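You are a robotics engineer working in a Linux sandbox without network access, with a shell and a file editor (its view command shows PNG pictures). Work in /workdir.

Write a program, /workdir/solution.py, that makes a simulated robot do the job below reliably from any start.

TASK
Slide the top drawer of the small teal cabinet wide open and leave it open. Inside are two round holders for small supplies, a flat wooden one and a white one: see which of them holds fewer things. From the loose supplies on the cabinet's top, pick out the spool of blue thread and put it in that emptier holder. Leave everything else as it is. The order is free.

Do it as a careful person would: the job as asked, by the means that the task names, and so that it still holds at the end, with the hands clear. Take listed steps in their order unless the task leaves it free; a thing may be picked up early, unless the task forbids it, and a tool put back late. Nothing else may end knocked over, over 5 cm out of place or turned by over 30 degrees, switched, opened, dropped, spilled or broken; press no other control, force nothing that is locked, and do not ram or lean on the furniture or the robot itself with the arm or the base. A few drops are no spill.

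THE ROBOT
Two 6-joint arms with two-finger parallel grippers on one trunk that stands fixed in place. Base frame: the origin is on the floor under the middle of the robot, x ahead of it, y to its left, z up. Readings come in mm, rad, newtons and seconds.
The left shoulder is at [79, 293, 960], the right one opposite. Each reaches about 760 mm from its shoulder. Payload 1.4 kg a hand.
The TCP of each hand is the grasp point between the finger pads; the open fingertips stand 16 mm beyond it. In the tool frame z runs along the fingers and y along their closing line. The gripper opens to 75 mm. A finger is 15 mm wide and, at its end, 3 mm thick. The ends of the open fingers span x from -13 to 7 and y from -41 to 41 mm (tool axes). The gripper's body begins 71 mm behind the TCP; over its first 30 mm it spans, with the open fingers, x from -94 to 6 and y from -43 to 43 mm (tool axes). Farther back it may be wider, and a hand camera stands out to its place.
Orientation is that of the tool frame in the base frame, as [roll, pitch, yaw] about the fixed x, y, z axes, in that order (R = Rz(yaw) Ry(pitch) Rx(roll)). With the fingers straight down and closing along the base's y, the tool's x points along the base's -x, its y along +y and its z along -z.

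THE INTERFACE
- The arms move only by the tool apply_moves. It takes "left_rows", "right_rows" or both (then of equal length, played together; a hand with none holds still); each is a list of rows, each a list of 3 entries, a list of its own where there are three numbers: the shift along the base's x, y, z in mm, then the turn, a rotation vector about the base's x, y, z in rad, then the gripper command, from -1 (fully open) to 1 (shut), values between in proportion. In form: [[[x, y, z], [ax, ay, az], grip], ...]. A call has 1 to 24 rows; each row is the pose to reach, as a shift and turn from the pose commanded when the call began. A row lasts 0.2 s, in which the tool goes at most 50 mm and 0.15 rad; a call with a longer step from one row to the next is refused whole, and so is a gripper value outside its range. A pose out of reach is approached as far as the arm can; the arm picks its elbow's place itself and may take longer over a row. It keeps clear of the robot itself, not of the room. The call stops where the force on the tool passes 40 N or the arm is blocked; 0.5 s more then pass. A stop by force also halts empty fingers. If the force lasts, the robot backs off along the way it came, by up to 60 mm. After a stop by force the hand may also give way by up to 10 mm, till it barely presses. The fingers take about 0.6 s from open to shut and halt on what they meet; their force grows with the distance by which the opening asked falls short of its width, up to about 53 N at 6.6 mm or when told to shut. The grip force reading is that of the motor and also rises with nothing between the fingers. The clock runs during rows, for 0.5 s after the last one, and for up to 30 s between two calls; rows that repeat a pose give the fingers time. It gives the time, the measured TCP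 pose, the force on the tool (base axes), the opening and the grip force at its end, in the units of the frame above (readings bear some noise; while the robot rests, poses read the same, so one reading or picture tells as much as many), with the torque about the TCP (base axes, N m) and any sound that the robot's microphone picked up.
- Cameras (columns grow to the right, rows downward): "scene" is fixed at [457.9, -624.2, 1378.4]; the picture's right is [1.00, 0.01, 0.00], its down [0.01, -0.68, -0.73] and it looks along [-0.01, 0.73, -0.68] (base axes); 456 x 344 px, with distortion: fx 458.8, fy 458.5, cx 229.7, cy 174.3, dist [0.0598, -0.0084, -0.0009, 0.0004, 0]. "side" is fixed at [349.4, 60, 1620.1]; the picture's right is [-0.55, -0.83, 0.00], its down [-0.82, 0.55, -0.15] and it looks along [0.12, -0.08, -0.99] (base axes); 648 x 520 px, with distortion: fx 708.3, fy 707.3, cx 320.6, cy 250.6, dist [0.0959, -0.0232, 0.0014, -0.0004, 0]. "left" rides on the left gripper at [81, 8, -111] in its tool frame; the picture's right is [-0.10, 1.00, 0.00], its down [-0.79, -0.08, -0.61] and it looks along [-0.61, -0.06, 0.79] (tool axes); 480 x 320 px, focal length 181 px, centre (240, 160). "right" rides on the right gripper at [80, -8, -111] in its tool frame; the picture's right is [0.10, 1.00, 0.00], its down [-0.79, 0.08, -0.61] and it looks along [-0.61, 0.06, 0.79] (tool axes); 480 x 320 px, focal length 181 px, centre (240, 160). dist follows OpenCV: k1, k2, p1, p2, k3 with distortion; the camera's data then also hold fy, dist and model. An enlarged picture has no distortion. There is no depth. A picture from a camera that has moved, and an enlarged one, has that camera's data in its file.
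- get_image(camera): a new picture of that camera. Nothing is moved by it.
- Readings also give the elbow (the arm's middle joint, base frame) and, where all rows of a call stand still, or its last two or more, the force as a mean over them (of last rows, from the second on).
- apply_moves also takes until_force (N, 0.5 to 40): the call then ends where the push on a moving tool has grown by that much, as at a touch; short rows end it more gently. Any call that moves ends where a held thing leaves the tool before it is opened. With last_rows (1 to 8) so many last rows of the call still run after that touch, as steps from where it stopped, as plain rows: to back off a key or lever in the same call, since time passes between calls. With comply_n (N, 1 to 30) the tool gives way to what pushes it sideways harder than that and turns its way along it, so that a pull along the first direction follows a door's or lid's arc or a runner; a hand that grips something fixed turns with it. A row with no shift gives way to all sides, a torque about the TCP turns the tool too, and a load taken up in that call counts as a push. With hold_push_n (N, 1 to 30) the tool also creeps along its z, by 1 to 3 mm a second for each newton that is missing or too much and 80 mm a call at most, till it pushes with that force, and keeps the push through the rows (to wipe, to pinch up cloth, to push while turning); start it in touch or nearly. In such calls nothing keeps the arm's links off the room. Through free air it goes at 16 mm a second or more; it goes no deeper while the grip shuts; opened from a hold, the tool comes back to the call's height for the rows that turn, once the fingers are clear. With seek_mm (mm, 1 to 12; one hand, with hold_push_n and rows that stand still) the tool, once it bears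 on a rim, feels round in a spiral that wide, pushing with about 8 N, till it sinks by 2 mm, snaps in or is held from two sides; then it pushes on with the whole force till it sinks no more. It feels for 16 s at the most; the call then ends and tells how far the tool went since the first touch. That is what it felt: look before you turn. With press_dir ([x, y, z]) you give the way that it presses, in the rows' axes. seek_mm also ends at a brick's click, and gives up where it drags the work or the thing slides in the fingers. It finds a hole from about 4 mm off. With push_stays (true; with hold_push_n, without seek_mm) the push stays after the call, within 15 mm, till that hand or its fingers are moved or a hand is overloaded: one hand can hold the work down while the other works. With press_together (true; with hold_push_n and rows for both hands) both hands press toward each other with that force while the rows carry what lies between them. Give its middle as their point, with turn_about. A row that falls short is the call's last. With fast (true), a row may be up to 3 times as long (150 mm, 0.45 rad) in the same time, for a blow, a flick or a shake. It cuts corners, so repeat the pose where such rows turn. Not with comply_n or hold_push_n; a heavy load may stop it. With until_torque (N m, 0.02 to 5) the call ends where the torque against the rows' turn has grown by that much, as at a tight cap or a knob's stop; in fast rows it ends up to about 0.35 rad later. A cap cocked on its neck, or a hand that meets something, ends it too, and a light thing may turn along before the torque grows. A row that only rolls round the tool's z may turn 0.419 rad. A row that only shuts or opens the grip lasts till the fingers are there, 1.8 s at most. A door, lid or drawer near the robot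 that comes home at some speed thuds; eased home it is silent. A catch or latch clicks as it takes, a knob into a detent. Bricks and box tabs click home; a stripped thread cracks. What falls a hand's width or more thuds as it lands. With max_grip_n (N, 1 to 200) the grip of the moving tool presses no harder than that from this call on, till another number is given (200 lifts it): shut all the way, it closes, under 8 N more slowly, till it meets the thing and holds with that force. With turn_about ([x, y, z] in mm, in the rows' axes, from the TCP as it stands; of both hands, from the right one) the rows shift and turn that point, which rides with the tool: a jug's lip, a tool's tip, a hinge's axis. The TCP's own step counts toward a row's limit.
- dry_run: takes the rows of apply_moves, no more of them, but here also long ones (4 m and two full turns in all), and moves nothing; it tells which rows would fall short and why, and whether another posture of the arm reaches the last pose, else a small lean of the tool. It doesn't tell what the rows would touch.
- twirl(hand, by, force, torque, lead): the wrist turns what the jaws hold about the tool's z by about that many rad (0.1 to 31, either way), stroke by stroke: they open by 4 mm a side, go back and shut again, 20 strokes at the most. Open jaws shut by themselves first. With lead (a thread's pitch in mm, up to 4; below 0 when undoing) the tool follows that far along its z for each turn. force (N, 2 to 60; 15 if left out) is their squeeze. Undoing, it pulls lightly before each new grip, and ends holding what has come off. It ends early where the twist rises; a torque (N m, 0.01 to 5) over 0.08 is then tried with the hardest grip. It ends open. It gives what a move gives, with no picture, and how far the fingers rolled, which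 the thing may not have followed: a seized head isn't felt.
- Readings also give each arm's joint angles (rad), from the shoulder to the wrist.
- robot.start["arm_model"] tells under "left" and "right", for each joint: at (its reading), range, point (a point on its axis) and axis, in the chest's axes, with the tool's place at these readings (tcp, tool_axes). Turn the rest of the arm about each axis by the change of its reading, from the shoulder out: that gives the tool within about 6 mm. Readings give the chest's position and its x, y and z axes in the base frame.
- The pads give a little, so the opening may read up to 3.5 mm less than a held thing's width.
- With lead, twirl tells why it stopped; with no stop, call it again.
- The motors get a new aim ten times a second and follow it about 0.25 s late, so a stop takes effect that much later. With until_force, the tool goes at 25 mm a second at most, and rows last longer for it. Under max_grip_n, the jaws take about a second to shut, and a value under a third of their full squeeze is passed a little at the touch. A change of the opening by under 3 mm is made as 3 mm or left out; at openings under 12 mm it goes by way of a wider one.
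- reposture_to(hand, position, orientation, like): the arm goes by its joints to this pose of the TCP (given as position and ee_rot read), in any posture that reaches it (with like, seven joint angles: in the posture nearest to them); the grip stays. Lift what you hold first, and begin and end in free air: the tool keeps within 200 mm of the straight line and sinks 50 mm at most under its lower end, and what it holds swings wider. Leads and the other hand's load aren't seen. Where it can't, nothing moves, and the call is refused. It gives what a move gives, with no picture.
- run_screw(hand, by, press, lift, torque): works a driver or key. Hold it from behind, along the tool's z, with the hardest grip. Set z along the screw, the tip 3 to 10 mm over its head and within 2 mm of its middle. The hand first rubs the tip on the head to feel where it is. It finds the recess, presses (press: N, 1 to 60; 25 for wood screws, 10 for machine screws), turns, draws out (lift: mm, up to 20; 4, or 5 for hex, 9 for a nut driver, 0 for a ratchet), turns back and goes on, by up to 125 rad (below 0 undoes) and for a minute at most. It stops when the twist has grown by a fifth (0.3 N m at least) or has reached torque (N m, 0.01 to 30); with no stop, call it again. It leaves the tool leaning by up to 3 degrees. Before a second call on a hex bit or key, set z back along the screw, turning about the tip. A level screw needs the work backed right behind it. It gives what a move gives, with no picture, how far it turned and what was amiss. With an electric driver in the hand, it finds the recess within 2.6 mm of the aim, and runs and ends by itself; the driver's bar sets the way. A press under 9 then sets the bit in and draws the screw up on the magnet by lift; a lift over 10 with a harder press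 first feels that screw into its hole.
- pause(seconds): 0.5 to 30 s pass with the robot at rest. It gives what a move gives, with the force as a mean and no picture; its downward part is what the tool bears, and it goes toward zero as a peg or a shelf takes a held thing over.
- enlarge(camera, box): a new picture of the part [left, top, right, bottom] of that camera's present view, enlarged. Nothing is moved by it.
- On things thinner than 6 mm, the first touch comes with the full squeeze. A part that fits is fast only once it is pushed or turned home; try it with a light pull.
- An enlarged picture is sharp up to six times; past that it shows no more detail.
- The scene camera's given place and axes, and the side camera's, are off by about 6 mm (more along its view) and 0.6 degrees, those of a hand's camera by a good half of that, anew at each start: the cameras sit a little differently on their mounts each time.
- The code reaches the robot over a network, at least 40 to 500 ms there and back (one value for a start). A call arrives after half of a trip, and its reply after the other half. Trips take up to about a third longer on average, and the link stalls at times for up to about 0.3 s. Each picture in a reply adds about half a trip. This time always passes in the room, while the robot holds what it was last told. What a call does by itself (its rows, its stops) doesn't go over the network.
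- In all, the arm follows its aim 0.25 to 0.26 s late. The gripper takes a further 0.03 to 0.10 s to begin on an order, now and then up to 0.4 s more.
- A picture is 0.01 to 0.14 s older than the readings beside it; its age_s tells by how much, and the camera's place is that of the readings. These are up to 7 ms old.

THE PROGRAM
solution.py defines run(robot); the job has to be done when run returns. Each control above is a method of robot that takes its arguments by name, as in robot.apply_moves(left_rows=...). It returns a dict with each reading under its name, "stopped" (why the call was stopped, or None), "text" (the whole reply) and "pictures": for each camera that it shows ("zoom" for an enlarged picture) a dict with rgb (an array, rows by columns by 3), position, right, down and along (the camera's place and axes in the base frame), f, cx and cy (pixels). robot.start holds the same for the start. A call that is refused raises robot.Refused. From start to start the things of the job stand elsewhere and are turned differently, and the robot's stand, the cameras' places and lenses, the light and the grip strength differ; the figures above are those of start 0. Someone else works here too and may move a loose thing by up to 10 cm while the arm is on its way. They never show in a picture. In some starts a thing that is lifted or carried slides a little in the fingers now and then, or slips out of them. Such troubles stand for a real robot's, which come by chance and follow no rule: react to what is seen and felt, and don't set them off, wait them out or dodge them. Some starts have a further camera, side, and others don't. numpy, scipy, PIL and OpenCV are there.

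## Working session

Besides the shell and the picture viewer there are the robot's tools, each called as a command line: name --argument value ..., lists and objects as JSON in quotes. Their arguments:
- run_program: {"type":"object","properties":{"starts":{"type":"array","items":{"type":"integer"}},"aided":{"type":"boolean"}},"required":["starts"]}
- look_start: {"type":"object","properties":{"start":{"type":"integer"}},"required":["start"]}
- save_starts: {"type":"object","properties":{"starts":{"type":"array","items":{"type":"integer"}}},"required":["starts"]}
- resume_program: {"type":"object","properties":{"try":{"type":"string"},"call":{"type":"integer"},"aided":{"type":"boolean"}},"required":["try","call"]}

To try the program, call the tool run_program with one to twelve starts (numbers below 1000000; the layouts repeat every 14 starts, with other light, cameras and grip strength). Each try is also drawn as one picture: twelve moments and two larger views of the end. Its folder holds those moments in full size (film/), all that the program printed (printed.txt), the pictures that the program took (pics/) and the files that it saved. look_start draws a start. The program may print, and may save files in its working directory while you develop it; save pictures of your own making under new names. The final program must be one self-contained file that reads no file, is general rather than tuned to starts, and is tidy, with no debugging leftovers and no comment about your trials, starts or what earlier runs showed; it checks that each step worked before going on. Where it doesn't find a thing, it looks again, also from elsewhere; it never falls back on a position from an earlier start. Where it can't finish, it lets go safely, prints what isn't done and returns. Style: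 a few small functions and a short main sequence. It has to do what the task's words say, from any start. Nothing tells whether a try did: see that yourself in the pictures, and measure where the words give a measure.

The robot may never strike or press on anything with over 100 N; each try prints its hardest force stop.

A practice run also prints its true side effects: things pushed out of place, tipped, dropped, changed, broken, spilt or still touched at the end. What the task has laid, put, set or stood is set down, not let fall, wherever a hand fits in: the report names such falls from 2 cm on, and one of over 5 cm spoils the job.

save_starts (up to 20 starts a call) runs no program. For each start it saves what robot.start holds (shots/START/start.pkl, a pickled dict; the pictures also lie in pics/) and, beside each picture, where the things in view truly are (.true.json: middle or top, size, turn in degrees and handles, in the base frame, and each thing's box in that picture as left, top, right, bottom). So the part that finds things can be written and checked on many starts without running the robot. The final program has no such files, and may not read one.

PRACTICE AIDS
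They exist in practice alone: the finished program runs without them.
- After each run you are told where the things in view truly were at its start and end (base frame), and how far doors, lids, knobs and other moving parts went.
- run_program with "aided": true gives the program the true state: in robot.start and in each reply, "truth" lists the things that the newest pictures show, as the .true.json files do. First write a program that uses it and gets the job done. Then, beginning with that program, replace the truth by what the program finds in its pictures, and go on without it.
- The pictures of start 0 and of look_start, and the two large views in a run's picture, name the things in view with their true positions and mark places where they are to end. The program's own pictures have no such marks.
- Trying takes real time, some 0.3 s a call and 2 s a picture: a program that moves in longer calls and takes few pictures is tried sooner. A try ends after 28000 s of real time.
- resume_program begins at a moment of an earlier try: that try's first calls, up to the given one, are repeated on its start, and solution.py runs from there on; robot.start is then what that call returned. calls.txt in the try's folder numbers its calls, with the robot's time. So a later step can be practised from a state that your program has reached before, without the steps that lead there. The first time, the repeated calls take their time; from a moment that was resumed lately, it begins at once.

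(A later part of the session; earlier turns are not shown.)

```bash
cd /workdir; ls; wc -l dev/*.py; cat dev/p1.py
```

```text
dev
pics
runs
shots
solution.py
start0
viz
   35 dev/base.py
   15 dev/data.py
   14 dev/draw.py
   37 dev/e1.py
   19 dev/e2.py
   50 dev/e3.py
   21 dev/e4.py
   15 dev/e5.py
   14 dev/e6.py
   31 dev/kin.py
   12 dev/lib.py
   15 dev/mont.py
  303 dev/p1.py
  100 dev/p2.py
  480 dev/p3.py
  140 dev/see.py
   14 dev/t1.py
   26 dev/t10.py
   13 dev/t11.py
   17 dev/t2.py
   24 dev/t3.py
   33 dev/t4.py
   23 dev/t5.py
   24 dev/t6.py
   25 dev/t7.py
   14 dev/t8.py
   21 dev/t9.py
    7 dev/tr.py
   16 dev/v1.py
   11 dev/v2.py
   26 dev/v3.py
   25 dev/v4.py
   11 dev/v5.py
   29 dev/v6.py
   24 dev/v7.py
   24 dev/v8.py
   27 dev/vis.py
   54 dev/wrap.py
 1789 total
"""Open the teal cabinet's top drawer and put the spool of blue thread into the emptier holder.

Lengths are in mm. Poses are 4x4 matrices in the cabinet's frame: the origin is on the floor
under the handle of the shut top drawer, x points into the cabinet, y to the left and z up.
"""
import itertools
import re
from collections import namedtuple

import cv2
import numpy as np
from scipy.optimize import least_squares
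from scipy.spatial.transform import Rotation

# The cabinet as boxes [low corner, high corner], with the drawer shut.
BODY = np.array([[40., -140, 0], [440, 140, 620]])
PANEL = np.array([[40., -114, 494], [53, 114, 594]])
HANDLE = np.array([[-6., -60, 546], [40, 60, 558]])
TRAY = np.array([[53., -100, 515], [400, 100, 580]])
FURNITURE = np.array([[[-400., 190, 0], [440, 400, 920]], [[-400, -400, 0], [440, -190, 920]]])  # may stand beside it
OPEN, WIDE_OPEN = 300, 280  # how far the drawer is drawn, and the least that will do
TOP, FLOOR, RIM = BODY[1, 2], TRAY[0, 2], 539
SEAT = {'white': 518, 'wooden': 541}  # the height at which a thing rests in each holder
THREAD, FLANGE = (12.5, 15.6), (14, 21.5)  # the spool's radii and half lengths

# The hand in the tool frame; a finger's y counts outward from its pad.
FINGER_BACK = np.array([[8.2, 0.6, 15.4], [7.2, 6.9, -14.2], [8.2, 21, -50.3], [7, 22, -62]])
FINGER_PAD = np.array([[-5.3, 0, 14.2], [-23.1, 0, -8.6], [-42.6, 0, -39.5], [-90, 0, -62]])
PALM = np.array([[-94., -43, -240], [6, 43, -71]])
CAMERA = np.array([[70., -20, -133], [100, 20, -103]])
CAMERA_ROD = np.array([[6., -12, -126], [70, 12, -112]])
WRIST = np.array([-43., 0, -240])
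SHOULDER = np.array([79., 293, 960])  # the left one, in the base frame

# Places to look from: the tool's position, tilt and roll.
OVERVIEW = ((-100, 40, 840), 22, 60)
TOP_VIEWS = [OVERVIEW, ((-100, -50, 780), 40, 0)]
DRAWER_VIEWS = [((-110, 15, 790), 0, 90), ((-20, 10, 780), 10, 90), ((-190, 10, 770), 0, 90)]

X, Y, Z = np.eye(3)
Spool = namedtuple('Spool', 'centre axis')
Holder = namedtuple('Holder', 'kind centre radius')
inv, norm = np.linalg.inv, np.linalg.norm


class Unfinished(Exception):
    """A step of the job could not be done."""


# ---------------------------------------------------------------- geometry

def unit(vectors):
    return vectors / norm(vectors, axis=-1, keepdims=True)


def turn(vector):
    return Rotation.from_rotvec(vector).as_matrix()


def pose(position, rotation=np.eye(3)):
    T = np.eye(4)
    T[:3, :3], T[:3, 3] = rotation, position
    return T


def apply(T, points):
    return np.asarray(points, float) @ T[:3, :3].T + T[:3, 3]


def nudged(T, delta):
    """The pose shifted by delta[:3] and turned in its place by delta[3:]."""
    return pose(T[:3, 3] + delta[:3], turn(delta[3:]) @ T[:3, :3])


def difference(start, goal):
    spin = Rotation.from_matrix(goal[:3, :3] @ start[:3, :3].T).as_rotvec()
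    return np.r_[goal[:3, 3] - start[:3, 3], spin]


def tool(position, azimuth, tilt, roll=0):
    """A tool pose whose fingers lean from straight down toward the azimuth (degrees)."""
    angles = [azimuth, 180 - tilt, roll]
    return pose(position, Rotation.from_euler('ZYZ', angles, degrees=True).as_matrix())


def corners(box):
    return np.array(list(itertools.product(*box.T)))


def cylinder(spool, radius, start, end):
    """Points round both ends of a cylinder on the spool's axis."""
    across = np.linalg.svd(spool.axis[None])[2][1:]
    angles = np.linspace(0, 2 * np.pi, 24, endpoint=False)
    ring = spool.centre + radius * np.c_[np.cos(angles), np.sin(angles)] @ across
    return np.vstack([ring + start * spool.axis, ring + end * spool.axis])


def hand_parts(opening):
    """The corner points of the hand's convex parts in the tool frame."""
    edges = np.stack([FINGER_BACK, FINGER_BACK * [1, 0, 1], FINGER_PAD], 1) + Y * opening / 2
    pieces = [edges[k:k + 2].reshape(-1, 3) * [1, side, 1] for k in range(3) for side in (1, -1)]
    return pieces + [corners(PALM), corners(CAMERA), corners(CAMERA_ROD)]


def meeting_point(starts, rays):
    """The point nearest to several lines."""
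    across = np.eye(3) - np.einsum('ni,nj->nij', rays, rays)
    return np.linalg.lstsq(across.sum(0), np.einsum('nij,nj->i', across, starts), rcond=None)[0]


# ---------------------------------------------------------------- pictures

def grown(mask, pixels):
    """The mask grown by so many pixels, or shrunk if the number is negative."""
    disc = cv2.getStructuringElement(cv2.MORPH_ELLIPSE, (2 * abs(int(pixels)) + 1,) * 2)
    return (cv2.dilate if pixels > 0 else cv2.erode)(mask.astype(np.uint8), disc) > 0


def blobs(mask, least):
    """The connected parts of a mask that have more than so many pixels, largest first."""
    _, labels, stats, _ = cv2.connectedComponentsWithStats(mask.astype(np.uint8))
    areas = stats[1:, cv2.CC_STAT_AREA]
    return [labels == k + 1 for k in np.argsort(-areas) if areas[k] > least]


def middle(mask):
    return np.argwhere(mask).mean(0)[::-1]


def sample(image, pixels):
    """The image's values at a two-dimensional array of pixels; zero outside it."""
    return cv2.remap(image.astype(np.float32), pixels.astype(np.float32), None, cv2.INTER_LINEAR)


def white_balance(rgb):
    colours, gains = rgb[::3, ::3].reshape(-1, 3).astype(float), np.ones(3)
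    for limit in (0.3, 0.2, 0.12):
        tinted = colours * gains
        grey = colours[(np.ptp(tinted, axis=1) < limit * tinted.max(1)) & (colours.max(1) < 245)]
        if len(grey):
            gains = grey.mean() / grey.mean(0)
    return gains


class View:
    """A picture freed of distortion and colour cast. Its camera sits at anchor @ mount."""

    def __init__(self, picture, gains=None):
        rgb, self.f = np.ascontiguousarray(picture['rgb']), picture['f']
        self.centre = np.array([picture['cx'], picture['cy']]) - 0.5
        self.gains = white_balance(rgb) if gains is None else gains
        self.hidden = np.zeros(rgb.shape[:2], bool)
        if 'dist' in picture:
            ideal = np.array([[self.f, 0, self.centre[0]], [0, self.f, self.centre[1]], Z])
            lens = ideal + np.diag([0, picture['fy'] - self.f, 0])
            rgb, inside = (cv2.undistort(image, lens, np.array(picture['dist'], float), None, ideal)
                           for image in (rgb, np.ones(rgb.shape[:2], np.uint8)))
            self.hidden = grown(inside == 0, 4)
        self.rgb = cv2.GaussianBlur((rgb * self.gains).astype(np.float32), (0, 0), 0.7)
        axes = np.array([picture['right'], picture['down'], picture['along']]).T
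        self.anchor = pose(picture['position'], Rotation.from_matrix(axes).as_matrix())
        self.mount = np.eye(4)
        self.doubt = np.repeat([6, 0.011], 3)

    @property
    def camera(self):
        return self.anchor @ self.mount

    @property
    def eye(self):
        return self.camera[:3, 3]

    def rays(self, pixels, camera=None):
        flat = (np.asarray(pixels, float) - self.centre) / self.f
        own = unit(np.concatenate([flat, np.ones_like(flat[..., :1])], -1))
        return own @ (self.camera if camera is None else camera)[:3, :3].T

    def pixels(self, points):
        seen = apply(inv(self.camera), points)
        return self.centre + self.f * seen[..., :2] / np.maximum(seen[..., 2:], 5)

    def on_level(self, pixel, height):
        ray = self.rays(pixel)
        return self.eye + ray * (height - self.eye[2]) / ray[2]

    def cover(self, points):
        """The pixels that the convex hull of the points covers."""
        hull = cv2.convexHull(np.round(self.pixels(points) * 16).astype(np.int32))
        return cv2.fillConvexPoly(np.zeros(self.hidden.shape, np.uint8), hull, 1, shift=4) > 0


def teal(rgb):
    r, g, b = np.moveaxis(rgb, -1, 0)
    return g - r - 1.5 * np.maximum(0, b - 1.1 * g) - np.maximum(0, r - b) > 0.15 * (g + 15)


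def blue(rgb):
    return rgb[..., 2] - rgb[..., :2].max(-1) > 0.25 * (rgb[..., 2] + 15)


def pale(rgb):
    return np.ptp(rgb, axis=-1) < 0.22 * rgb.max(-1)


def wooden(rgb):
    r, g, b = np.moveaxis(rgb, -1, 0)
    return np.minimum(r, g) - b > 0.15 * (r + 15)


def mount_shift(view, opening):
    """How far a hand's camera sits from its given place, told by the edges of the fingers."""
    line = np.vstack([FINGER_PAD[2::-1], FINGER_BACK[:3]]) + Y * opening / 2
    edges = np.linspace(line[:-1], line[1:], 10)[1:-1]
    points = apply(view.anchor, np.hstack([edges, edges * [1, -1, 1]]))
    normals = unit(np.gradient(view.pixels(points), axis=0)).reshape(-1, 2) @ [[0, 1], [-1, 0]]
    best = np.zeros(3)
    for step in (1, 0.25):
        shifts = best + step * np.array(list(itertools.product(range(-10, 11), repeat=3)))
        pixels = view.pixels(points.reshape(-1, 3) - (shifts @ view.anchor[:3, :3].T)[:, None])
        one, other = (np.log(sample(view.rgb, pixels + side * normals) + 10) for side in (1, -1))
        contrast = np.sqrt(norm(one - other, axis=-1)).mean(1)
        best = shifts[np.argmax(contrast - 0.0002 * (shifts ** 2).sum(1))]
    return best


# ---------------------------------------------------------------- seeing the cabinet

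def teal_outline(view):
    """Pixels on the outer edges of the teal patches, to a fraction of a pixel."""
    mask = grown(grown(teal(view.rgb) & (view.rgb[..., 0] < 140), -1), 1)
    contours, _ = cv2.findContours(mask.astype(np.uint8), cv2.RETR_EXTERNAL, cv2.CHAIN_APPROX_NONE)
    loops = [contour[:, 0] for contour in contours if cv2.contourArea(contour) > 300]
    unusable = grown(grown(mask, 8), -10) | grown(np.pad(view.hidden, 1, constant_values=1), 4)[1:-1, 1:-1]
    pixels = np.vstack(loops + [np.zeros((1, 2), int)])
    keep = np.flatnonzero(~unusable[pixels[:, 1], pixels[:, 0]])[::3]
    if len(keep) < 10:
        return np.zeros((0, 2))
    along = np.vstack([np.roll(loop, -3, 0) - np.roll(loop, 3, 0) for loop in loops])[keep]
    pixels, normals = pixels[keep], unit(along + 1e-6) @ [[0, 1], [-1, 0]]
    steps = np.arange(-3, 3.01, 0.25)
    profile = sample(view.rgb @ [-1, 0.5, 0.5], pixels[:, None] + steps[:, None] * normals[:, None])
    fall = profile[:, :-8] - profile[:, 8:]
    weight = np.maximum(fall - 0.6 * fall.max(1, keepdims=True), 0) + 1e-9
    return pixels + normals * (weight @ steps[4:-4] / weight.sum(1))[:, None]


def passing_angle(eye, rays, box):
    """The angle by which each ray passes outside the box; negative where it hits."""
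    axis, a, b = np.array(list(itertools.product(range(3), (0, 1), (0, 1)))).T
    i, j = (axis + 1) % 3, (axis + 2) % 3
    facing = np.array([eye < box[0], eye > box[1]])
    on_edge = np.eye(3)[i] * box[a, i][:, None] + np.eye(3)[j] * box[b, j][:, None]
    normals = unit(np.cross(np.eye(3)[axis], on_edge - eye)[facing[a, i] != facing[b, j]])
    normals *= np.sign(normals @ (eye - box.mean(0)))[:, None]
    return (rays @ normals.T).max(1, initial=-1)


def outline_gaps(view, outline, camera, slide):
    """How many pixels each outline point lies outside the cabinet or the drawer's front."""
    eye, rays = camera[:3, 3], view.rays(outline, camera)
    body, panel = (passing_angle(eye, rays, box) for box in (BODY, PANEL - X * slide))
    if slide > 40:
        body = np.where((abs(panel) < abs(body)) | (panel < 0), panel, body)
    return body * view.f


def fit_views(views, slide, freedom=0):
    """Moves the views, each within its doubt and all together by the freedom, till their teal
    outlines match the cabinet. Gives the common move and the share of the outline that matches."""
    outlines = [teal_outline(view) for view in views]

    def unpack(x):
        common = nudged(np.eye(4), freedom * np.array([x[0], x[1], 0, 0, 0, x[2] / 250]))
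        own = x[3:].reshape(-1, 6)
        return common, [common @ nudged(v.anchor, d * v.doubt) for v, d in zip(views, own)]

    def gaps(x):
        return np.concatenate([outline_gaps(view, outline, anchor @ view.mount, slide)
                               for view, outline, anchor in zip(views, outlines, unpack(x)[1])])

    def misfit(x, scale):
        gap = gaps(x) / scale
        soft = np.where(gap < 0, gap / np.sqrt(1 + gap ** 2), np.sqrt(np.log1p(gap ** 2)))
        return np.r_[0.6 * scale ** 0.25 * soft, x]

    x = np.zeros(3 + 6 * len(views))
    for scale in (40, 15, 6, 2.5, 1)[0 if freedom else 1:]:
        x = least_squares(misfit, x, args=(scale,), max_nfev=15, ftol=1e-4).x
    matched = abs(gaps(x)) < 1.5
    common, anchors = unpack(x)
    for view, anchor in zip(views, anchors):
        view.anchor = anchor
    return common, matched.sum() / max(len(matched), 60)


def drawer_slide(view):
    """How far the drawer's teal front stands out of the cabinet."""
    rays = view.rays(teal_outline(view))
    rays = rays[passing_angle(view.eye, rays, BODY) * view.f > 6]
    slides = np.arange(0, 340, 2)
    votes = [np.sum(np.exp(-(passing_angle(view.eye, rays, PANEL - X * slide) * view.f / 3) ** 2))
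             for slide in slides]
    return slides[np.argmax(votes)] if max(votes) > 12 else 0
```

```bash
cd /workdir; cat dev/p2.py; cat dev/wrap.py
```

```text
# ---------------------------------------------------------------- seeing the things

def whole(spool):
    return cylinder(spool, FLANGE[0], -FLANGE[1], FLANGE[1])


def spool_picture(view, spool):
    """Where the spool's thread and its nearer flange would show."""
    side = np.copysign(1, spool.axis @ (view.eye - spool.centre))
    flange = view.cover(cylinder(spool, FLANGE[0], side * THREAD[1], side * FLANGE[1]))
    thread = view.cover(cylinder(spool, THREAD[0], -THREAD[1], THREAD[1]))
    return thread & ~flange & ~view.hidden, flange & ~view.hidden


def fit_spool(view, guess, axes):
    """The spool, along one of the axes, that explains the blue patch near the guess, or None."""
    patches = blobs(blue(view.rgb) & ~view.hidden, 40)
    patch = min(patches, key=lambda p: norm(middle(p) - view.pixels(guess)), default=None)
    best, best_match = None, 0.6
    for axis in axes if patches else []:
        aim, distance = middle(patch), norm(guess - view.eye)
        for _ in range(4):
            spool = Spool(view.eye + distance * view.rays(aim), axis)
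            thread, flange = spool_picture(view, spool)
            if not thread.any():
                break
            aim = aim + middle(patch) - middle(thread)
            distance *= np.sqrt(thread.sum() / patch.sum())
        match = (thread & patch).sum() / (thread | patch).sum()
        if match > best_match and pale(view.rgb[flange]).sum() > 0.6 * flange.sum():
            best, best_match = spool, match
    return best


def level_picture(view, low, high, height, step):
    """The view laid on a level plane: grid points, their colours and which of them are seen."""
    xs, ys = (np.arange(low[k], high[k], step) for k in (0, 1))
    points = np.stack(np.meshgrid(xs, ys, height, indexing='ij'), -1)[:, :, 0]
    pixels = view.pixels(points)
    return points, sample(view.rgb, pixels), sample(~view.hidden, pixels) > 0.99


def ring_match(image, seen, radius):
    """For each pixel, how much of the circle round it is an edge that is brighter inside."""
    slope = np.stack(np.gradient(cv2.GaussianBlur(image, (0, 0), 1)))
    slope *= grown(seen, -3) / np.sqrt((slope ** 2).sum(0) + 0.07 ** 2)
    offsets = np.mgrid[-radius - 3:radius + 4, -radius - 3:radius + 4] + 1e-6
    distance = norm(offsets, axis=0)
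    ring = np.exp(-(distance - radius) ** 2 / 2)
    kernels = -offsets / distance * ring / ring.sum()
    return sum(cv2.filter2D(part, -1, kernel, borderType=cv2.BORDER_CONSTANT)
               for part, kernel in zip(slope, kernels))


def find_holder(view, slide, kind, radii=range(34, 61), least=0.5):
    """The white or the wooden holder in the drawer, or None."""
    points, rgb, seen = level_picture(view, TRAY[0] - X * slide - 10, [BODY[0, 0], TRAY[1, 1] + 10], RIM, 1)
    colour = (pale if kind == 'white' else wooden)(rgb) & seen
    fitting = cv2.blur(1. * colour, (50, 50)) > 0.4 * cv2.blur(1. * seen, (50, 50))
    matches = np.array([ring_match(np.log(rgb[..., 0] + 10), seen, r) * fitting for r in radii])
    size, row, column = np.unravel_index(matches.argmax(), matches.shape)
    return Holder(kind, points[row, column], radii[size]) if matches.max() > least else None


def count_things(view, holder):
    """How many things lie in the holder, told by colour or fine detail; None if it is hidden."""
    low, high = holder.centre - holder.radius, holder.centre + holder.radius
    points, rgb, seen = level_picture(view, low, high, RIM, 0.5)
    distance = norm(points - holder.centre, axis=-1)
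    inside = distance < holder.radius - 4
    if not seen[inside].all():
        return None
    shade = np.log(cv2.GaussianBlur(rgb, (0, 0), 1) + 10)
    tint = shade - shade.mean(-1, keepdims=True)
    coloured = norm(tint - np.median(tint[inside], 0), axis=-1) > 0.17
    detail = np.sqrt(abs(cv2.cornerMinEigenVal(shade.mean(-1), 15))) * (distance < 0.7 * holder.radius)
    things = grown(grown(coloured & inside | (detail > 0.036), -4), 4)
    return sum(max(1, round(thing.sum() / 1700)) for thing in blobs(things, 120))


def clutter_boxes(views, spool):
    """Boxes round the other things on the top: places that no view shows as bare teal."""
    covered = []
    for height in (5, 48):
        bare, other = False, False
        for view in views:
            points, rgb, seen = level_picture(view, BODY[0] + 6, BODY[1] - 5, TOP + height, 3)
            if spool:
                seen &= sample(grown(view.cover(whole(spool)), 3), view.pixels(points)) == 0
            thing = grown(grown(seen & ~teal(rgb), 3), -3)
            bare, other = bare | (seen & ~thing), other | thing
        covered.append(other & ~bare)
    boxes = []
    for mask, height in ((covered[0], 18), (covered[0] & covered[1], 100)):
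        for thing in blobs(grown(grown(mask, -1), 1), 12):
            foot = points[thing]
            boxes.append([[*foot.min(0)[:2] - 2, TOP], [*foot.max(0)[:2] + 2, TOP + height]])
    return boxes


# ---- development wrapper
import pickle, traceback, sys, time
np.set_printoptions(precision=1, suppress=True, linewidth=220)
_LOG, _TR, _DEPTH = [], open('trace.txt', 'w'), [0]
def _log(*a): print('  ' * _DEPTH[0], *a, file=_TR, flush=True)
def _short(x):
    if isinstance(x, np.ndarray) and x.shape == (4, 4):
        return f'<{x[:3,3]} z{(x[:3,2]*100).round()}>'
    if isinstance(x, (View, Arm, Cell)): return getattr(x, 'side', type(x).__name__)
    if isinstance(x, (Spool, Holder)): return type(x).__name__ + str([_short(i) for i in x]).replace("'", '')
    if isinstance(x, np.ndarray): return str(x.round(2) if abs(x).max(initial=0) <= 1 else x).replace('\n', '')[:80]
    if isinstance(x, (list, tuple)): return '[' + ','.join(_short(i) for i in x[:8]) + ']'
    if isinstance(x, (float, np.floating)): return f'{x:.2f}'
    return str(x)[:60]
def _traced(f, name, args=True):
    def g(*a, **k):
        if args: _log(name, *[_short(i) for i in a], k or '')
        _DEPTH[0] += 1
        try: r = f(*a, **k)
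        finally: _DEPTH[0] -= 1
        extra = ''
        if name == 'look':
            extra = f'err {a[0].error * np.repeat([1, 57.3], 3)} pose {_short(a[0].pose)}'
        if name in ('look', 'zoom'):
            _LOG.append((name, dict(vars(r), rgb=np.clip(r.rgb, 0, 255).astype(np.uint8)), a[0].cell.slide, a[0].load and tuple(a[0].load), a[0].cell.from_base)); extra += f' #{len(_LOG)-1}'
        if name in ('move', 'set_fingers'): extra = f'at {_short(a[0].pose)} open {a[0].opening}'
        if r is not None or extra or not args: _log('=>', '' if args else name, _short(r), extra)
        return r
    return g
for _n in 'find_cabinet pull_handle push_front measure_slide emptier_holder spot_spool search_top search_drawer plan_grasp pick_up let_go plan_release set_down'.split():
    if _n in globals(): globals()[_n] = _traced(globals()[_n], _n)
for _n in 'fit_views fit_spool find_holder count_things clutter_boxes mount_shift'.split():
    globals()[_n] = _traced(globals()[_n], _n, False)
for _n in 'look zoom move set_fingers reaches park'.split():
    setattr(Arm, _n, _traced(getattr(Arm, _n), _n, _n in ('move', 'park')))
class _Spy:
    def __init__(s, r): s.r = r; s.start = r.start; s.Refused = r.Refused
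    def __getattr__(s, n):
        def f(**k):
            r = getattr(s.r, n)(**k)
            if n == 'apply_moves':
                h = 'left' if 'left_rows' in k else 'right'
                odd = [l[:200] for l in r['text'].split('\n') if 'reach' in l or 'sound' in l.lower() or 'heard' in l]
                _log('.', r['time'], 'F', r[h + '_ft_force'], r['stopped'] or '', odd or '')
            if n == 'dry_run': _log('.', {a: str(b)[:230] for a, b in r.items() if 'short' in a})
            return r
        return f
_run = run
def run(robot):
    try: _run(_Spy(robot))
    except Exception: traceback.print_exc(file=sys.stdout); traceback.print_exc(file=_TR)
    finally: pickle.dump(_LOG, open('views.pkl', 'wb')); _TR.close()
```

```bash
cd /workdir; cat dev/p3.py
```

```text
# ---------------------------------------------------------------- the arms

class Arm:
    """One arm with its camera, which tells by how much the arm's readings are off."""

    def __init__(self, cell, side):
        self.cell, self.side, self.sign = cell, side, 1 if side == 'left' else -1
        self.error = self.usual_error = np.zeros(6)
        self.load = None  # the held spool in the tool frame
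        self.read(cell.robot.start)
        self.asked_opening = self.opening
        view = View(cell.robot.start['pictures'][side])
        self.given_mount = inv(self.reading) @ view.anchor
        view.anchor, view.mount = np.eye(4), self.given_mount
        self.mount = pose(mount_shift(view, self.opening)) @ self.given_mount

    def read(self, reply):
        rotation = Rotation.from_euler('xyz', reply[f'{self.side}_ee_rot']).as_matrix()
        self.reading = pose(reply[f'{self.side}_position'], rotation)
        self.opening = reply[f'{self.side}_opening']

    @property
    def pose(self):
        return nudged(self.cell.from_base @ self.reading, self.error)

    def view(self, picture, gains=None):
        view = View(picture, gains)
        self.reading = view.anchor @ inv(self.given_mount)
        view.anchor, view.mount, view.doubt = self.pose, self.mount, np.repeat([6, 0.05], 3)
        covers = [view.cover(apply(view.anchor, part)) for part in hand_parts(self.opening)[:-2]]
        view.hidden = grown(np.any(covers, 0), view.f / 90)
        return view

    def learn(self, view, thorough):
        self.error = difference(self.cell.from_base @ self.reading, view.anchor)
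        if thorough:
            self.usual_error = self.error

    def look(self, thorough=False):
        """Takes a picture and corrects the hand's pose by the cabinet's outline in it."""
        self.error = self.usual_error
        view = self.view(self.cell.robot.get_image(camera=self.side)['pictures'][self.side])
        if not thorough:
            view.doubt = np.repeat([3.5, 0.02], 3)
        if fit_views([view], self.cell.slide)[1] > 0.2:
            self.learn(view, thorough)
        view.anchor = self.pose
        return view

    def zoom(self, view, point, radius):
        """An enlarged picture round a point of the view just taken."""
        size = np.array(view.hidden.shape[::-1])
        half = np.clip(view.f * radius / apply(inv(view.camera), point)[2], 27, size[1] / 2) * size / size[1]
        centre = np.clip(view.pixels(point), half, size - half)
        box = [int(edge) for edge in (*centre - half, *centre + half)]
        return self.view(self.cell.robot.enlarge(camera=self.side, box=box)['pictures']['zoom'], view.gains)

    def rows(self, steps):
        to_base = self.cell.from_base[:3, :3]
        grip = float(np.clip(1 - self.asked_opening / 37.5, -1, 1))
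        return {f'{self.side}_rows': [[*(step.reshape(2, 3) @ to_base).tolist(), grip] for step in steps]}

    def play(self, steps, **options):
        reply = self.cell.robot.apply_moves(**self.rows(steps), **options)
        self.read(reply)
        return not reply['stopped'] and 'out of reach' not in reply['text']

    def move(self, goal, speed=150, **options):
        """Goes straight to a pose; tells whether it got there without a stop."""
        way = difference(self.pose, goal)
        count = int(max(norm(way[:3]) / (0.2 * speed), norm(way[3:]) / 0.12)) + 1
        for rows in map(len, np.array_split(range(count), count // 23 + 1)):
            if not self.play([way * min(k + 1, rows) / count for k in range(rows + 1)], **options):
                return False
        return True

    def settle(self, goal, speed=60):
        """Goes to a pose and takes up what the soft joints leave."""
        for _ in range(3):
            if not self.move(goal, speed):
                return False
            if norm(difference(self.pose, goal)[:3]) < 1.5:
                break
        return True

    def set_fingers(self, opening, **options):
        self.asked_opening = opening
        self.play(np.zeros((3, 6)), **options)

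    def reaches(self, poses):
        """For each pose, whether the arm can get there."""
        reply = self.cell.robot.dry_run(**self.rows([difference(self.pose, T) for T in poses]))
        short = re.findall(r'\d+', str(reply.get(f'{self.side} hand would fall short', '')).split('(')[0])
        return [str(row + 1) not in short for row in range(len(poses))]

    def outward(self, T):
        """The pose a little farther from the shoulder, to keep some reach in hand."""
        shoulder = apply(self.cell.from_base, SHOULDER * [1, self.sign, 1])
        return pose(12 * unit(apply(T, WRIST) - shoulder)) @ T

    def room(self, poses, boxes, opening):
        """The least room between hand and boxes, less a doubt that grows away from the fingers."""
        parts = hand_parts(opening) + ([whole(self.load)[::6]] if self.load else [])
        ends = np.array([pair for part in parts for pair in itertools.combinations(part, 2)])
        own = np.unique(np.linspace(ends[:, 0], ends[:, 1], 5).reshape(-1, 3).round(), axis=0)
        points = np.array([apply(T, own) for T in poses])[:, :, None]
        gaps = np.maximum(boxes[:, 0] - points, points - boxes[:, 1]).max(-1).min(-1)
        return (gaps - 0.07 * norm(own, axis=1)).min()

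    def travel(self, goal):
        """Goes to a pose by the lowest way that keeps clear of the cabinet and its things."""
        start, boxes = self.pose, self.cell.obstacles()
        needed = min(10, self.room([start, goal], boxes, self.opening) - 2)
        way = [start, goal]
        for height in np.arange(max(start[2, 3], goal[2, 3]), TOP + 200, 25):
            poses = [nudged(a, difference(a, b) * share) for a, b in zip(way, way[1:])
                     for share in np.linspace(0, 1, 15)]
            if self.room(poses, boxes, self.opening) >= needed:
                break
            way = [start] + [pose(Z * (height - T[2, 3])) @ T for T in (start, goal)] + [goal]
        return all(self.move(T, 80 if self.load else 150) for T in way[1:])

    def look_from(self, place):
        """Looks from a place that is given for the left arm and mirrored for the right."""
        position, tilt, roll = place
        self.asked_opening = 75
        self.travel(tool(np.multiply(position, [1, self.sign, 1]), 0, tilt, roll * self.sign))
        return self.look(thorough=place == OVERVIEW)

    def park(self):
        self.asked_opening = 75
        self.move(pose(Z * np.clip(900 - self.pose[2, 3], 0, 100)) @ self.pose)
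        self.move(self.cell.from_base @ tool([290, 300 * self.sign, 960], 0, 10))


class Cell:
    """The robot and what it knows of the cabinet."""

    def __init__(self, robot):
        self.robot, self.from_base = robot, np.eye(4)
        self.slide, self.holders = 0, {}
        self.clutter = [[[*BODY[0, :2], TOP], [*BODY[1, :2], TOP + 100]]]
        self.arms = [Arm(self, 'left'), Arm(self, 'right')]
        self.arm = None

    def use_arm_for(self, point):
        """Makes the arm on the point's side the working one; tells whether that is a change."""
        leftward = apply(inv(self.from_base), point)[1] + (12 * self.arm.sign if self.arm else 12)
        wanted, other = self.arms if leftward > 0 else self.arms[::-1]
        if wanted is self.arm:
            return False
        other.park()
        self.arm = wanted
        return True

    def obstacles(self, spot=None):
        """Boxes to keep clear of, without the holder in which the spot lies."""
        wall = TRAY * [1, 0, 1] + [[0, TRAY[1, 1], 0], [0, TRAY[1, 1] + 8, 0]]
        floor = TRAY * [1, 1, 0] + [Z * (FLOOR - 20), Z * FLOOR]
        drawer = [box - X * self.slide for box in (PANEL, HANDLE, floor, wall, np.sort(wall * [1, -1, 1], 0))]
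        holders = [[h.centre - [h.radius, h.radius, RIM - FLOOR], h.centre + [h.radius, h.radius, 6]]
                   for h in self.holders.values() if spot is None or not lies_in(h, spot)]
        return np.array([BODY] + drawer + holders + self.clutter)


def lies_in(holder, point):
    return norm((point - holder.centre)[:2]) < holder.radius - 8 and point[2] < RIM + 45


def backed(T, distance):
    return T @ pose(-Z * distance)


def best_pose(arm, choices, opening, spot):
    """Of groups of (cost, pose), the cheapest pose that is in reach and leaves room, or None."""
    boxes = np.vstack([arm.cell.obstacles(spot), FURNITURE])
    best, least = None, np.inf
    for group in choices:
        rated = []
        for cost, T in group:
            room = arm.room([T, backed(T, 25), backed(T, 50)], boxes, opening)
            if room > -5:
                rated.append((cost + 3 * max(0, 6 - room), T))
        rated = [(cost, T) for cost, T in rated if cost < least]
        for (cost, T), fine in zip(rated, rated and arm.reaches([arm.outward(T) for _, T in rated])):
            if fine and cost < least:
                best, least = T, cost
    return best


# ---------------------------------------------------------------- the cabinet and its drawer

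def guess_cabinet(views):
    """The frame change to the cabinet that explains the views best, or None if none does."""
    patches = [(view, blobs(grown(teal(view.rgb) & (view.rgb[..., 0] < 140), -2), 400)) for view in views]
    sights = [(view.eye, view.rays(middle(found[0]))) for view, found in patches if found]
    if len(sights) < 2:
        return None
    x, y, _ = meeting_point(*map(np.array, zip(*sights)))
    anchors, fits = [view.anchor for view in views], []
    for yaw in np.arctan2(y, x) + np.array([0, -0.5, 0.5]):
        guess = pose(160 * X) @ inv(pose([x, y, 0], turn(Z * yaw)))
        for view, anchor in zip(views, anchors):
            view.anchor = guess @ anchor
        common, match = fit_views(views, 0, freedom=60)
        fits.append((match, common @ guess))
    for view, anchor in zip(views, anchors):
        view.anchor = anchor
    match, change = max(fits, key=lambda fit: fit[0])
    return change if match > 0.3 else None


def find_cabinet(cell):
    """Places the cabinet roughly from the first pictures, then finely from a nearer look."""
    pictures = cell.robot.start['pictures']
    views = [View(pictures[name]) for name in ('scene', 'side') if name in pictures]
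    views += [arm.view(pictures[arm.side]) for arm in cell.arms]
    change = guess_cabinet(views)
    for arm, azimuth in itertools.product(cell.arms, (-30, 30)):
        if change is None:
            arm.park()
            arm.move(tool([350, 250 * arm.sign, 1000], azimuth, 25))
            views.append(arm.view(cell.robot.get_image(camera=arm.side)['pictures'][arm.side]))
            change = guess_cabinet(views)
    if change is None:
        raise Unfinished('the teal cabinet was not found')
    cell.from_base = change
    for view in views:
        view.anchor = change @ view.anchor
    cell.use_arm_for(HANDLE.mean(0))
    views.append(cell.arm.look_from(OVERVIEW))
    views[-1].anchor = change @ cell.arm.reading
    common, match = fit_views(views, 0, freedom=20)
    if match < 0.3:
        raise Unfinished('the teal thing in view does not have the shape of the cabinet')
    cell.from_base = common @ change
    cell.arm.learn(views[-1], thorough=True)


def pull_handle(cell, attempt):
    """Pinches the bar of the handle and draws the drawer out as far as the arm can."""
    arm = cell.arm

    def hold(slide, tilt, lean):
        return tool([-slide, 12 * arm.sign, HANDLE[:, 2].mean()], 0, tilt, 90 * arm.sign) @ pose(0, turn(-Y * lean))

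    styles = [(25, 0.15), (30, 0.15), (30, 0.25), (35, 0.25), (40, 0.25), (40, 0.35), (45, 0.35)]
    fine = arm.reaches([arm.outward(hold(cell.slide, *style)) for style in styles])
    tilt, lean = styles[fine.index(True) if any(fine) else -1]
    grasp = backed(hold(cell.slide, tilt, lean), (3, -2, 7)[attempt % 3])
    arm.asked_opening = 38
    arm.travel(backed(grasp, 80))
    arm.look()
    if arm.settle(backed(grasp, 25)) and arm.settle(grasp):
        arm.set_fingers(0, max_grip_n=25)
        if 7 < arm.opening < 17:
            ends = np.arange(cell.slide + 20, OPEN + 1, 20)
            fine = arm.reaches([hold(end + 15, 12, 0.1) for end in ends])
            end = max(ends[fine], default=cell.slide + 100)
            arm.move(backed(hold(end, 12, 0.1), 3), speed=60)
            cell.slide = -arm.pose[0, 3]
    arm.set_fingers(34)
    arm.move(backed(arm.pose, 50), speed=60)


def push_front(cell):
    """Draws the drawer farther with shut fingers behind its front, where the arm is less cramped."""
    arm = cell.arm
    start, end = (tool([PANEL[1, 0] + ahead, 20 * arm.sign, PANEL[1, 2] + 2], 0, -10, 90 * arm.sign)
                  for ahead in (25 - cell.slide, 4 - OPEN))
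    arm.asked_opening = 0
    arm.travel(pose(50 * Z) @ start)
    arm.look()
    if arm.settle(start):
        arm.move(end, speed=50)
        cell.slide = PANEL[1, 0] + 4 - arm.pose[0, 3]
    arm.move(pose(15 * X) @ arm.pose, speed=60)
    arm.move(pose(50 * Z) @ arm.pose)


def measure_slide(cell):
    cell.slide = drawer_slide(cell.arm.look_from(DRAWER_VIEWS[0]))
    return cell.slide


def open_drawer(cell):
    for attempt in range(6):
        if cell.slide < 150:
            pull_handle(cell, attempt)
        else:
            push_front(cell)
        if measure_slide(cell) >= WIDE_OPEN:
            return
    raise Unfinished(f'the drawer is open by only {cell.slide} mm')


def emptier_holder(cell):
    """Counts the things in both holders and names the one with fewer."""
    counts = {}
    for place in DRAWER_VIEWS:
        view = cell.arm.look_from(place)
        for kind in SEAT:
            holder = find_holder(view, cell.slide, kind)
            if holder:
                cell.holders[kind] = holder
                count = count_things(cell.arm.zoom(view, holder.centre, holder.radius + 20), holder)
                if count is not None:
                    counts[kind] = count
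        if len(set(counts.values())) == 2:
            print(f"The wooden holder has {counts['wooden']} things, the white one {counts['white']}.")
            return min(counts, key=counts.get)
    raise Unfinished(f'could not tell which holder has fewer things (counted {counts})')


# ---------------------------------------------------------------- the spool

def spot_spool(arm, view):
    """The spool, if the view just taken shows it on the top or in the drawer."""
    axes = [Z] + [turn(Z * angle) @ X for angle in np.arange(0, np.pi, np.pi / 18)]
    places = ((TOP, BODY), (FLOOR + 10, np.array([TRAY[0] - X * arm.cell.slide, [BODY[0, 0], *TRAY[1, 1:]]])))
    for patch, (level, box) in itertools.product(blobs(blue(view.rgb) & ~view.hidden, 6)[:4], places):
        guess = view.on_level(middle(patch), level + 20)
        if np.all(abs(guess - box.mean(0))[:2] < np.ptp(box, axis=0)[:2] / 2 + 15):
            spool = fit_spool(arm.zoom(view, guess, 40), guess, axes)
            if spool and -15 < spool.centre[2] - level < 50:
                return rested(spool, view.eye, arm.cell)
    return None


def rested(spool, eye, cell):
    """The spool moved along the line of sight to where it rests on what is under it."""
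    seats = [SEAT[kind] for kind, holder in cell.holders.items() if lies_in(holder, spool.centre)]
    level = TOP if spool.centre[2] > TOP - 15 else max(seats, default=FLOOR)
    sight = unit(spool.centre - eye)
    rise = level - whole(spool)[:, 2].min()
    return Spool(spool.centre + sight * rise * sight[2] / (sight[2] ** 2 + 0.3), spool.axis)


def search_top(cell):
    views, spool = [], None
    for place in TOP_VIEWS:
        views.append(cell.arm.look_from(place))
        spool = spot_spool(cell.arm, views[-1]) or spool
    cell.clutter = clutter_boxes(views, spool)
    return spool


def search_drawer(cell):
    for place in DRAWER_VIEWS:
        view = cell.arm.look_from(place)
        for kind, holder in cell.holders.items():
            cell.holders[kind] = find_holder(view, cell.slide, kind, [holder.radius]) or holder
        spool = spot_spool(cell.arm, view)
        if spool:
            return spool
    return None


def plan_grasp(arm, spool):
    """Gives a grasp pose and the opening for it. A lying spool is taken across or by its ends."""
    if abs(spool.axis[2]) > 0.7:
        sides = [(azimuth, 55) for azimuth in (0, -15, 15, -30, 30, -45, 45)]
    else:
        heading = np.degrees(np.arctan2(spool.axis[1], spool.axis[0]))
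        sides = [((heading + 90) % 180 - 90, 50), (heading % 180 - 90, 65)]
    for opening in sorted({opening for _, opening in sides}):
        choices = [[(abs(tilt - 20) + 0.15 * abs(azimuth), tool(spool.centre + Z * height, azimuth, tilt) @ pose(2 * X))
                    for tilt in range(5, 61, 5) for height in (7, 13)]
                   for azimuth, width in sides if width == opening]
        grasp = best_pose(arm, choices, opening, spool.centre)
        if grasp is not None:
            return grasp, opening
    raise Unfinished('the spool is out of reach, or there is no room to take it')


def holding(arm):
    if not 20 < arm.opening < 48:
        arm.load = None
    return arm.load is not None


def pick_up(arm, spool):
    """Closes in on the spool, looking again at each step, and lifts it; tells whether it did."""
    grasp, arm.asked_opening = plan_grasp(arm, spool)
    arm.travel(pose(20 * Z) @ backed(grasp, 70))
    for distance in (35, 0):
        seen = spot_spool(arm, arm.look())
        if not seen or norm(seen.centre - spool.centre) > 15 or abs(seen.axis @ spool.axis) < 0.9:
            return False
        grasp, spool = pose(seen.centre - spool.centre) @ grasp, seen
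        if not arm.settle(backed(grasp, distance)):
            return False
    arm.set_fingers(0, max_grip_n=20)
    arm.load = Spool(apply(inv(arm.pose), spool.centre) * [1, 0, 1], spool.axis @ arm.pose[:3, :3])
    if holding(arm):
        arm.move(pose(25 * Z) @ arm.pose, speed=50)
    if not holding(arm):
        let_go(arm)
    return holding(arm)


def let_go(arm):
    arm.load = None
    arm.set_fingers(max(48, arm.opening + 18))
    arm.move(pose(45 * Z) @ arm.pose, speed=60)


def resting_pose(arm, spot, azimuth, tilt):
    """The tool pose in which the held spool touches the spot."""
    T = tool(0, azimuth, tilt)
    foot = np.r_[apply(T, arm.load.centre)[:2], apply(T, whole(arm.load))[:, 2].min()]
    return pose(spot - foot) @ T


def plan_release(arm, spot, tilt):
    """A release pose at the spot, tilted as nearly as the room allows as the spool was taken."""
    choices = [[(abs(change) + 0.1 * abs(azimuth), resting_pose(arm, spot, azimuth, tilt + change))
                for change in range(-25, 11, 5)] for azimuth in (0, -15, 15, -30, 30)]
    load, arm.load = arm.load, None
    release = best_pose(arm, choices, 48, spot)
    arm.load = load
    if release is None:
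        raise Unfinished('there is no room to set the spool down in the holder')
    return release


def set_down(cell, kind):
    """Carries the spool over the holder, following it by sight, and lowers it till it rests."""
    arm, height = cell.arm, 75
    tilt = np.degrees(np.arccos(-arm.pose[2, 2]))
    for _ in range(8):
        holder = cell.holders[kind]
        release = plan_release(arm, np.r_[holder.centre[:2], SEAT[kind]], tilt)
        arm.travel(pose(Z * height) @ release)
        if not holding(arm):
            return
        view = arm.look()
        view.hidden |= grown(view.cover(apply(view.anchor, whole(arm.load))), 4)
        cell.holders[kind] = find_holder(view, cell.slide, kind, [holder.radius], least=0.3) or holder
        shift = cell.holders[kind].centre - holder.centre
        if norm(shift) < 10 and height < 75:
            release = pose(shift) @ release
            arm.settle(pose(12 * Z) @ release)
            arm.move(pose(-2 * Z) @ release, speed=20)
            let_go(arm)
            return
        height = 35 if norm(shift) < 10 else 75
    raise Unfinished('the holder could not be kept in sight')


def deliver_spool(cell, kind):
    searches = [search_top, search_drawer]
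    for _ in range(10):
        spool = searches[0](cell) or searches[1](cell)
        if not spool:
            raise Unfinished('the spool of blue thread was not found')
        if lies_in(cell.holders[kind], spool.centre):
            return
        if not cell.use_arm_for(spool.centre) and pick_up(cell.arm, spool):
            set_down(cell, kind)
            searches = [search_drawer, search_top]
    raise Unfinished('the spool could not be brought into the holder')


def run(robot):
    cell = Cell(robot)
    try:
        find_cabinet(cell)
        open_drawer(cell)
        kind = emptier_holder(cell)
        deliver_spool(cell, kind)
        if measure_slide(cell) < WIDE_OPEN:
            open_drawer(cell)
        print(f'Done: the drawer is open by {cell.slide} mm and the spool is in the {kind} holder.')
    except (Unfinished, robot.Refused) as trouble:
        print(f'Not done: {trouble}.')
    if cell.arm:
        cell.arm.park()
```

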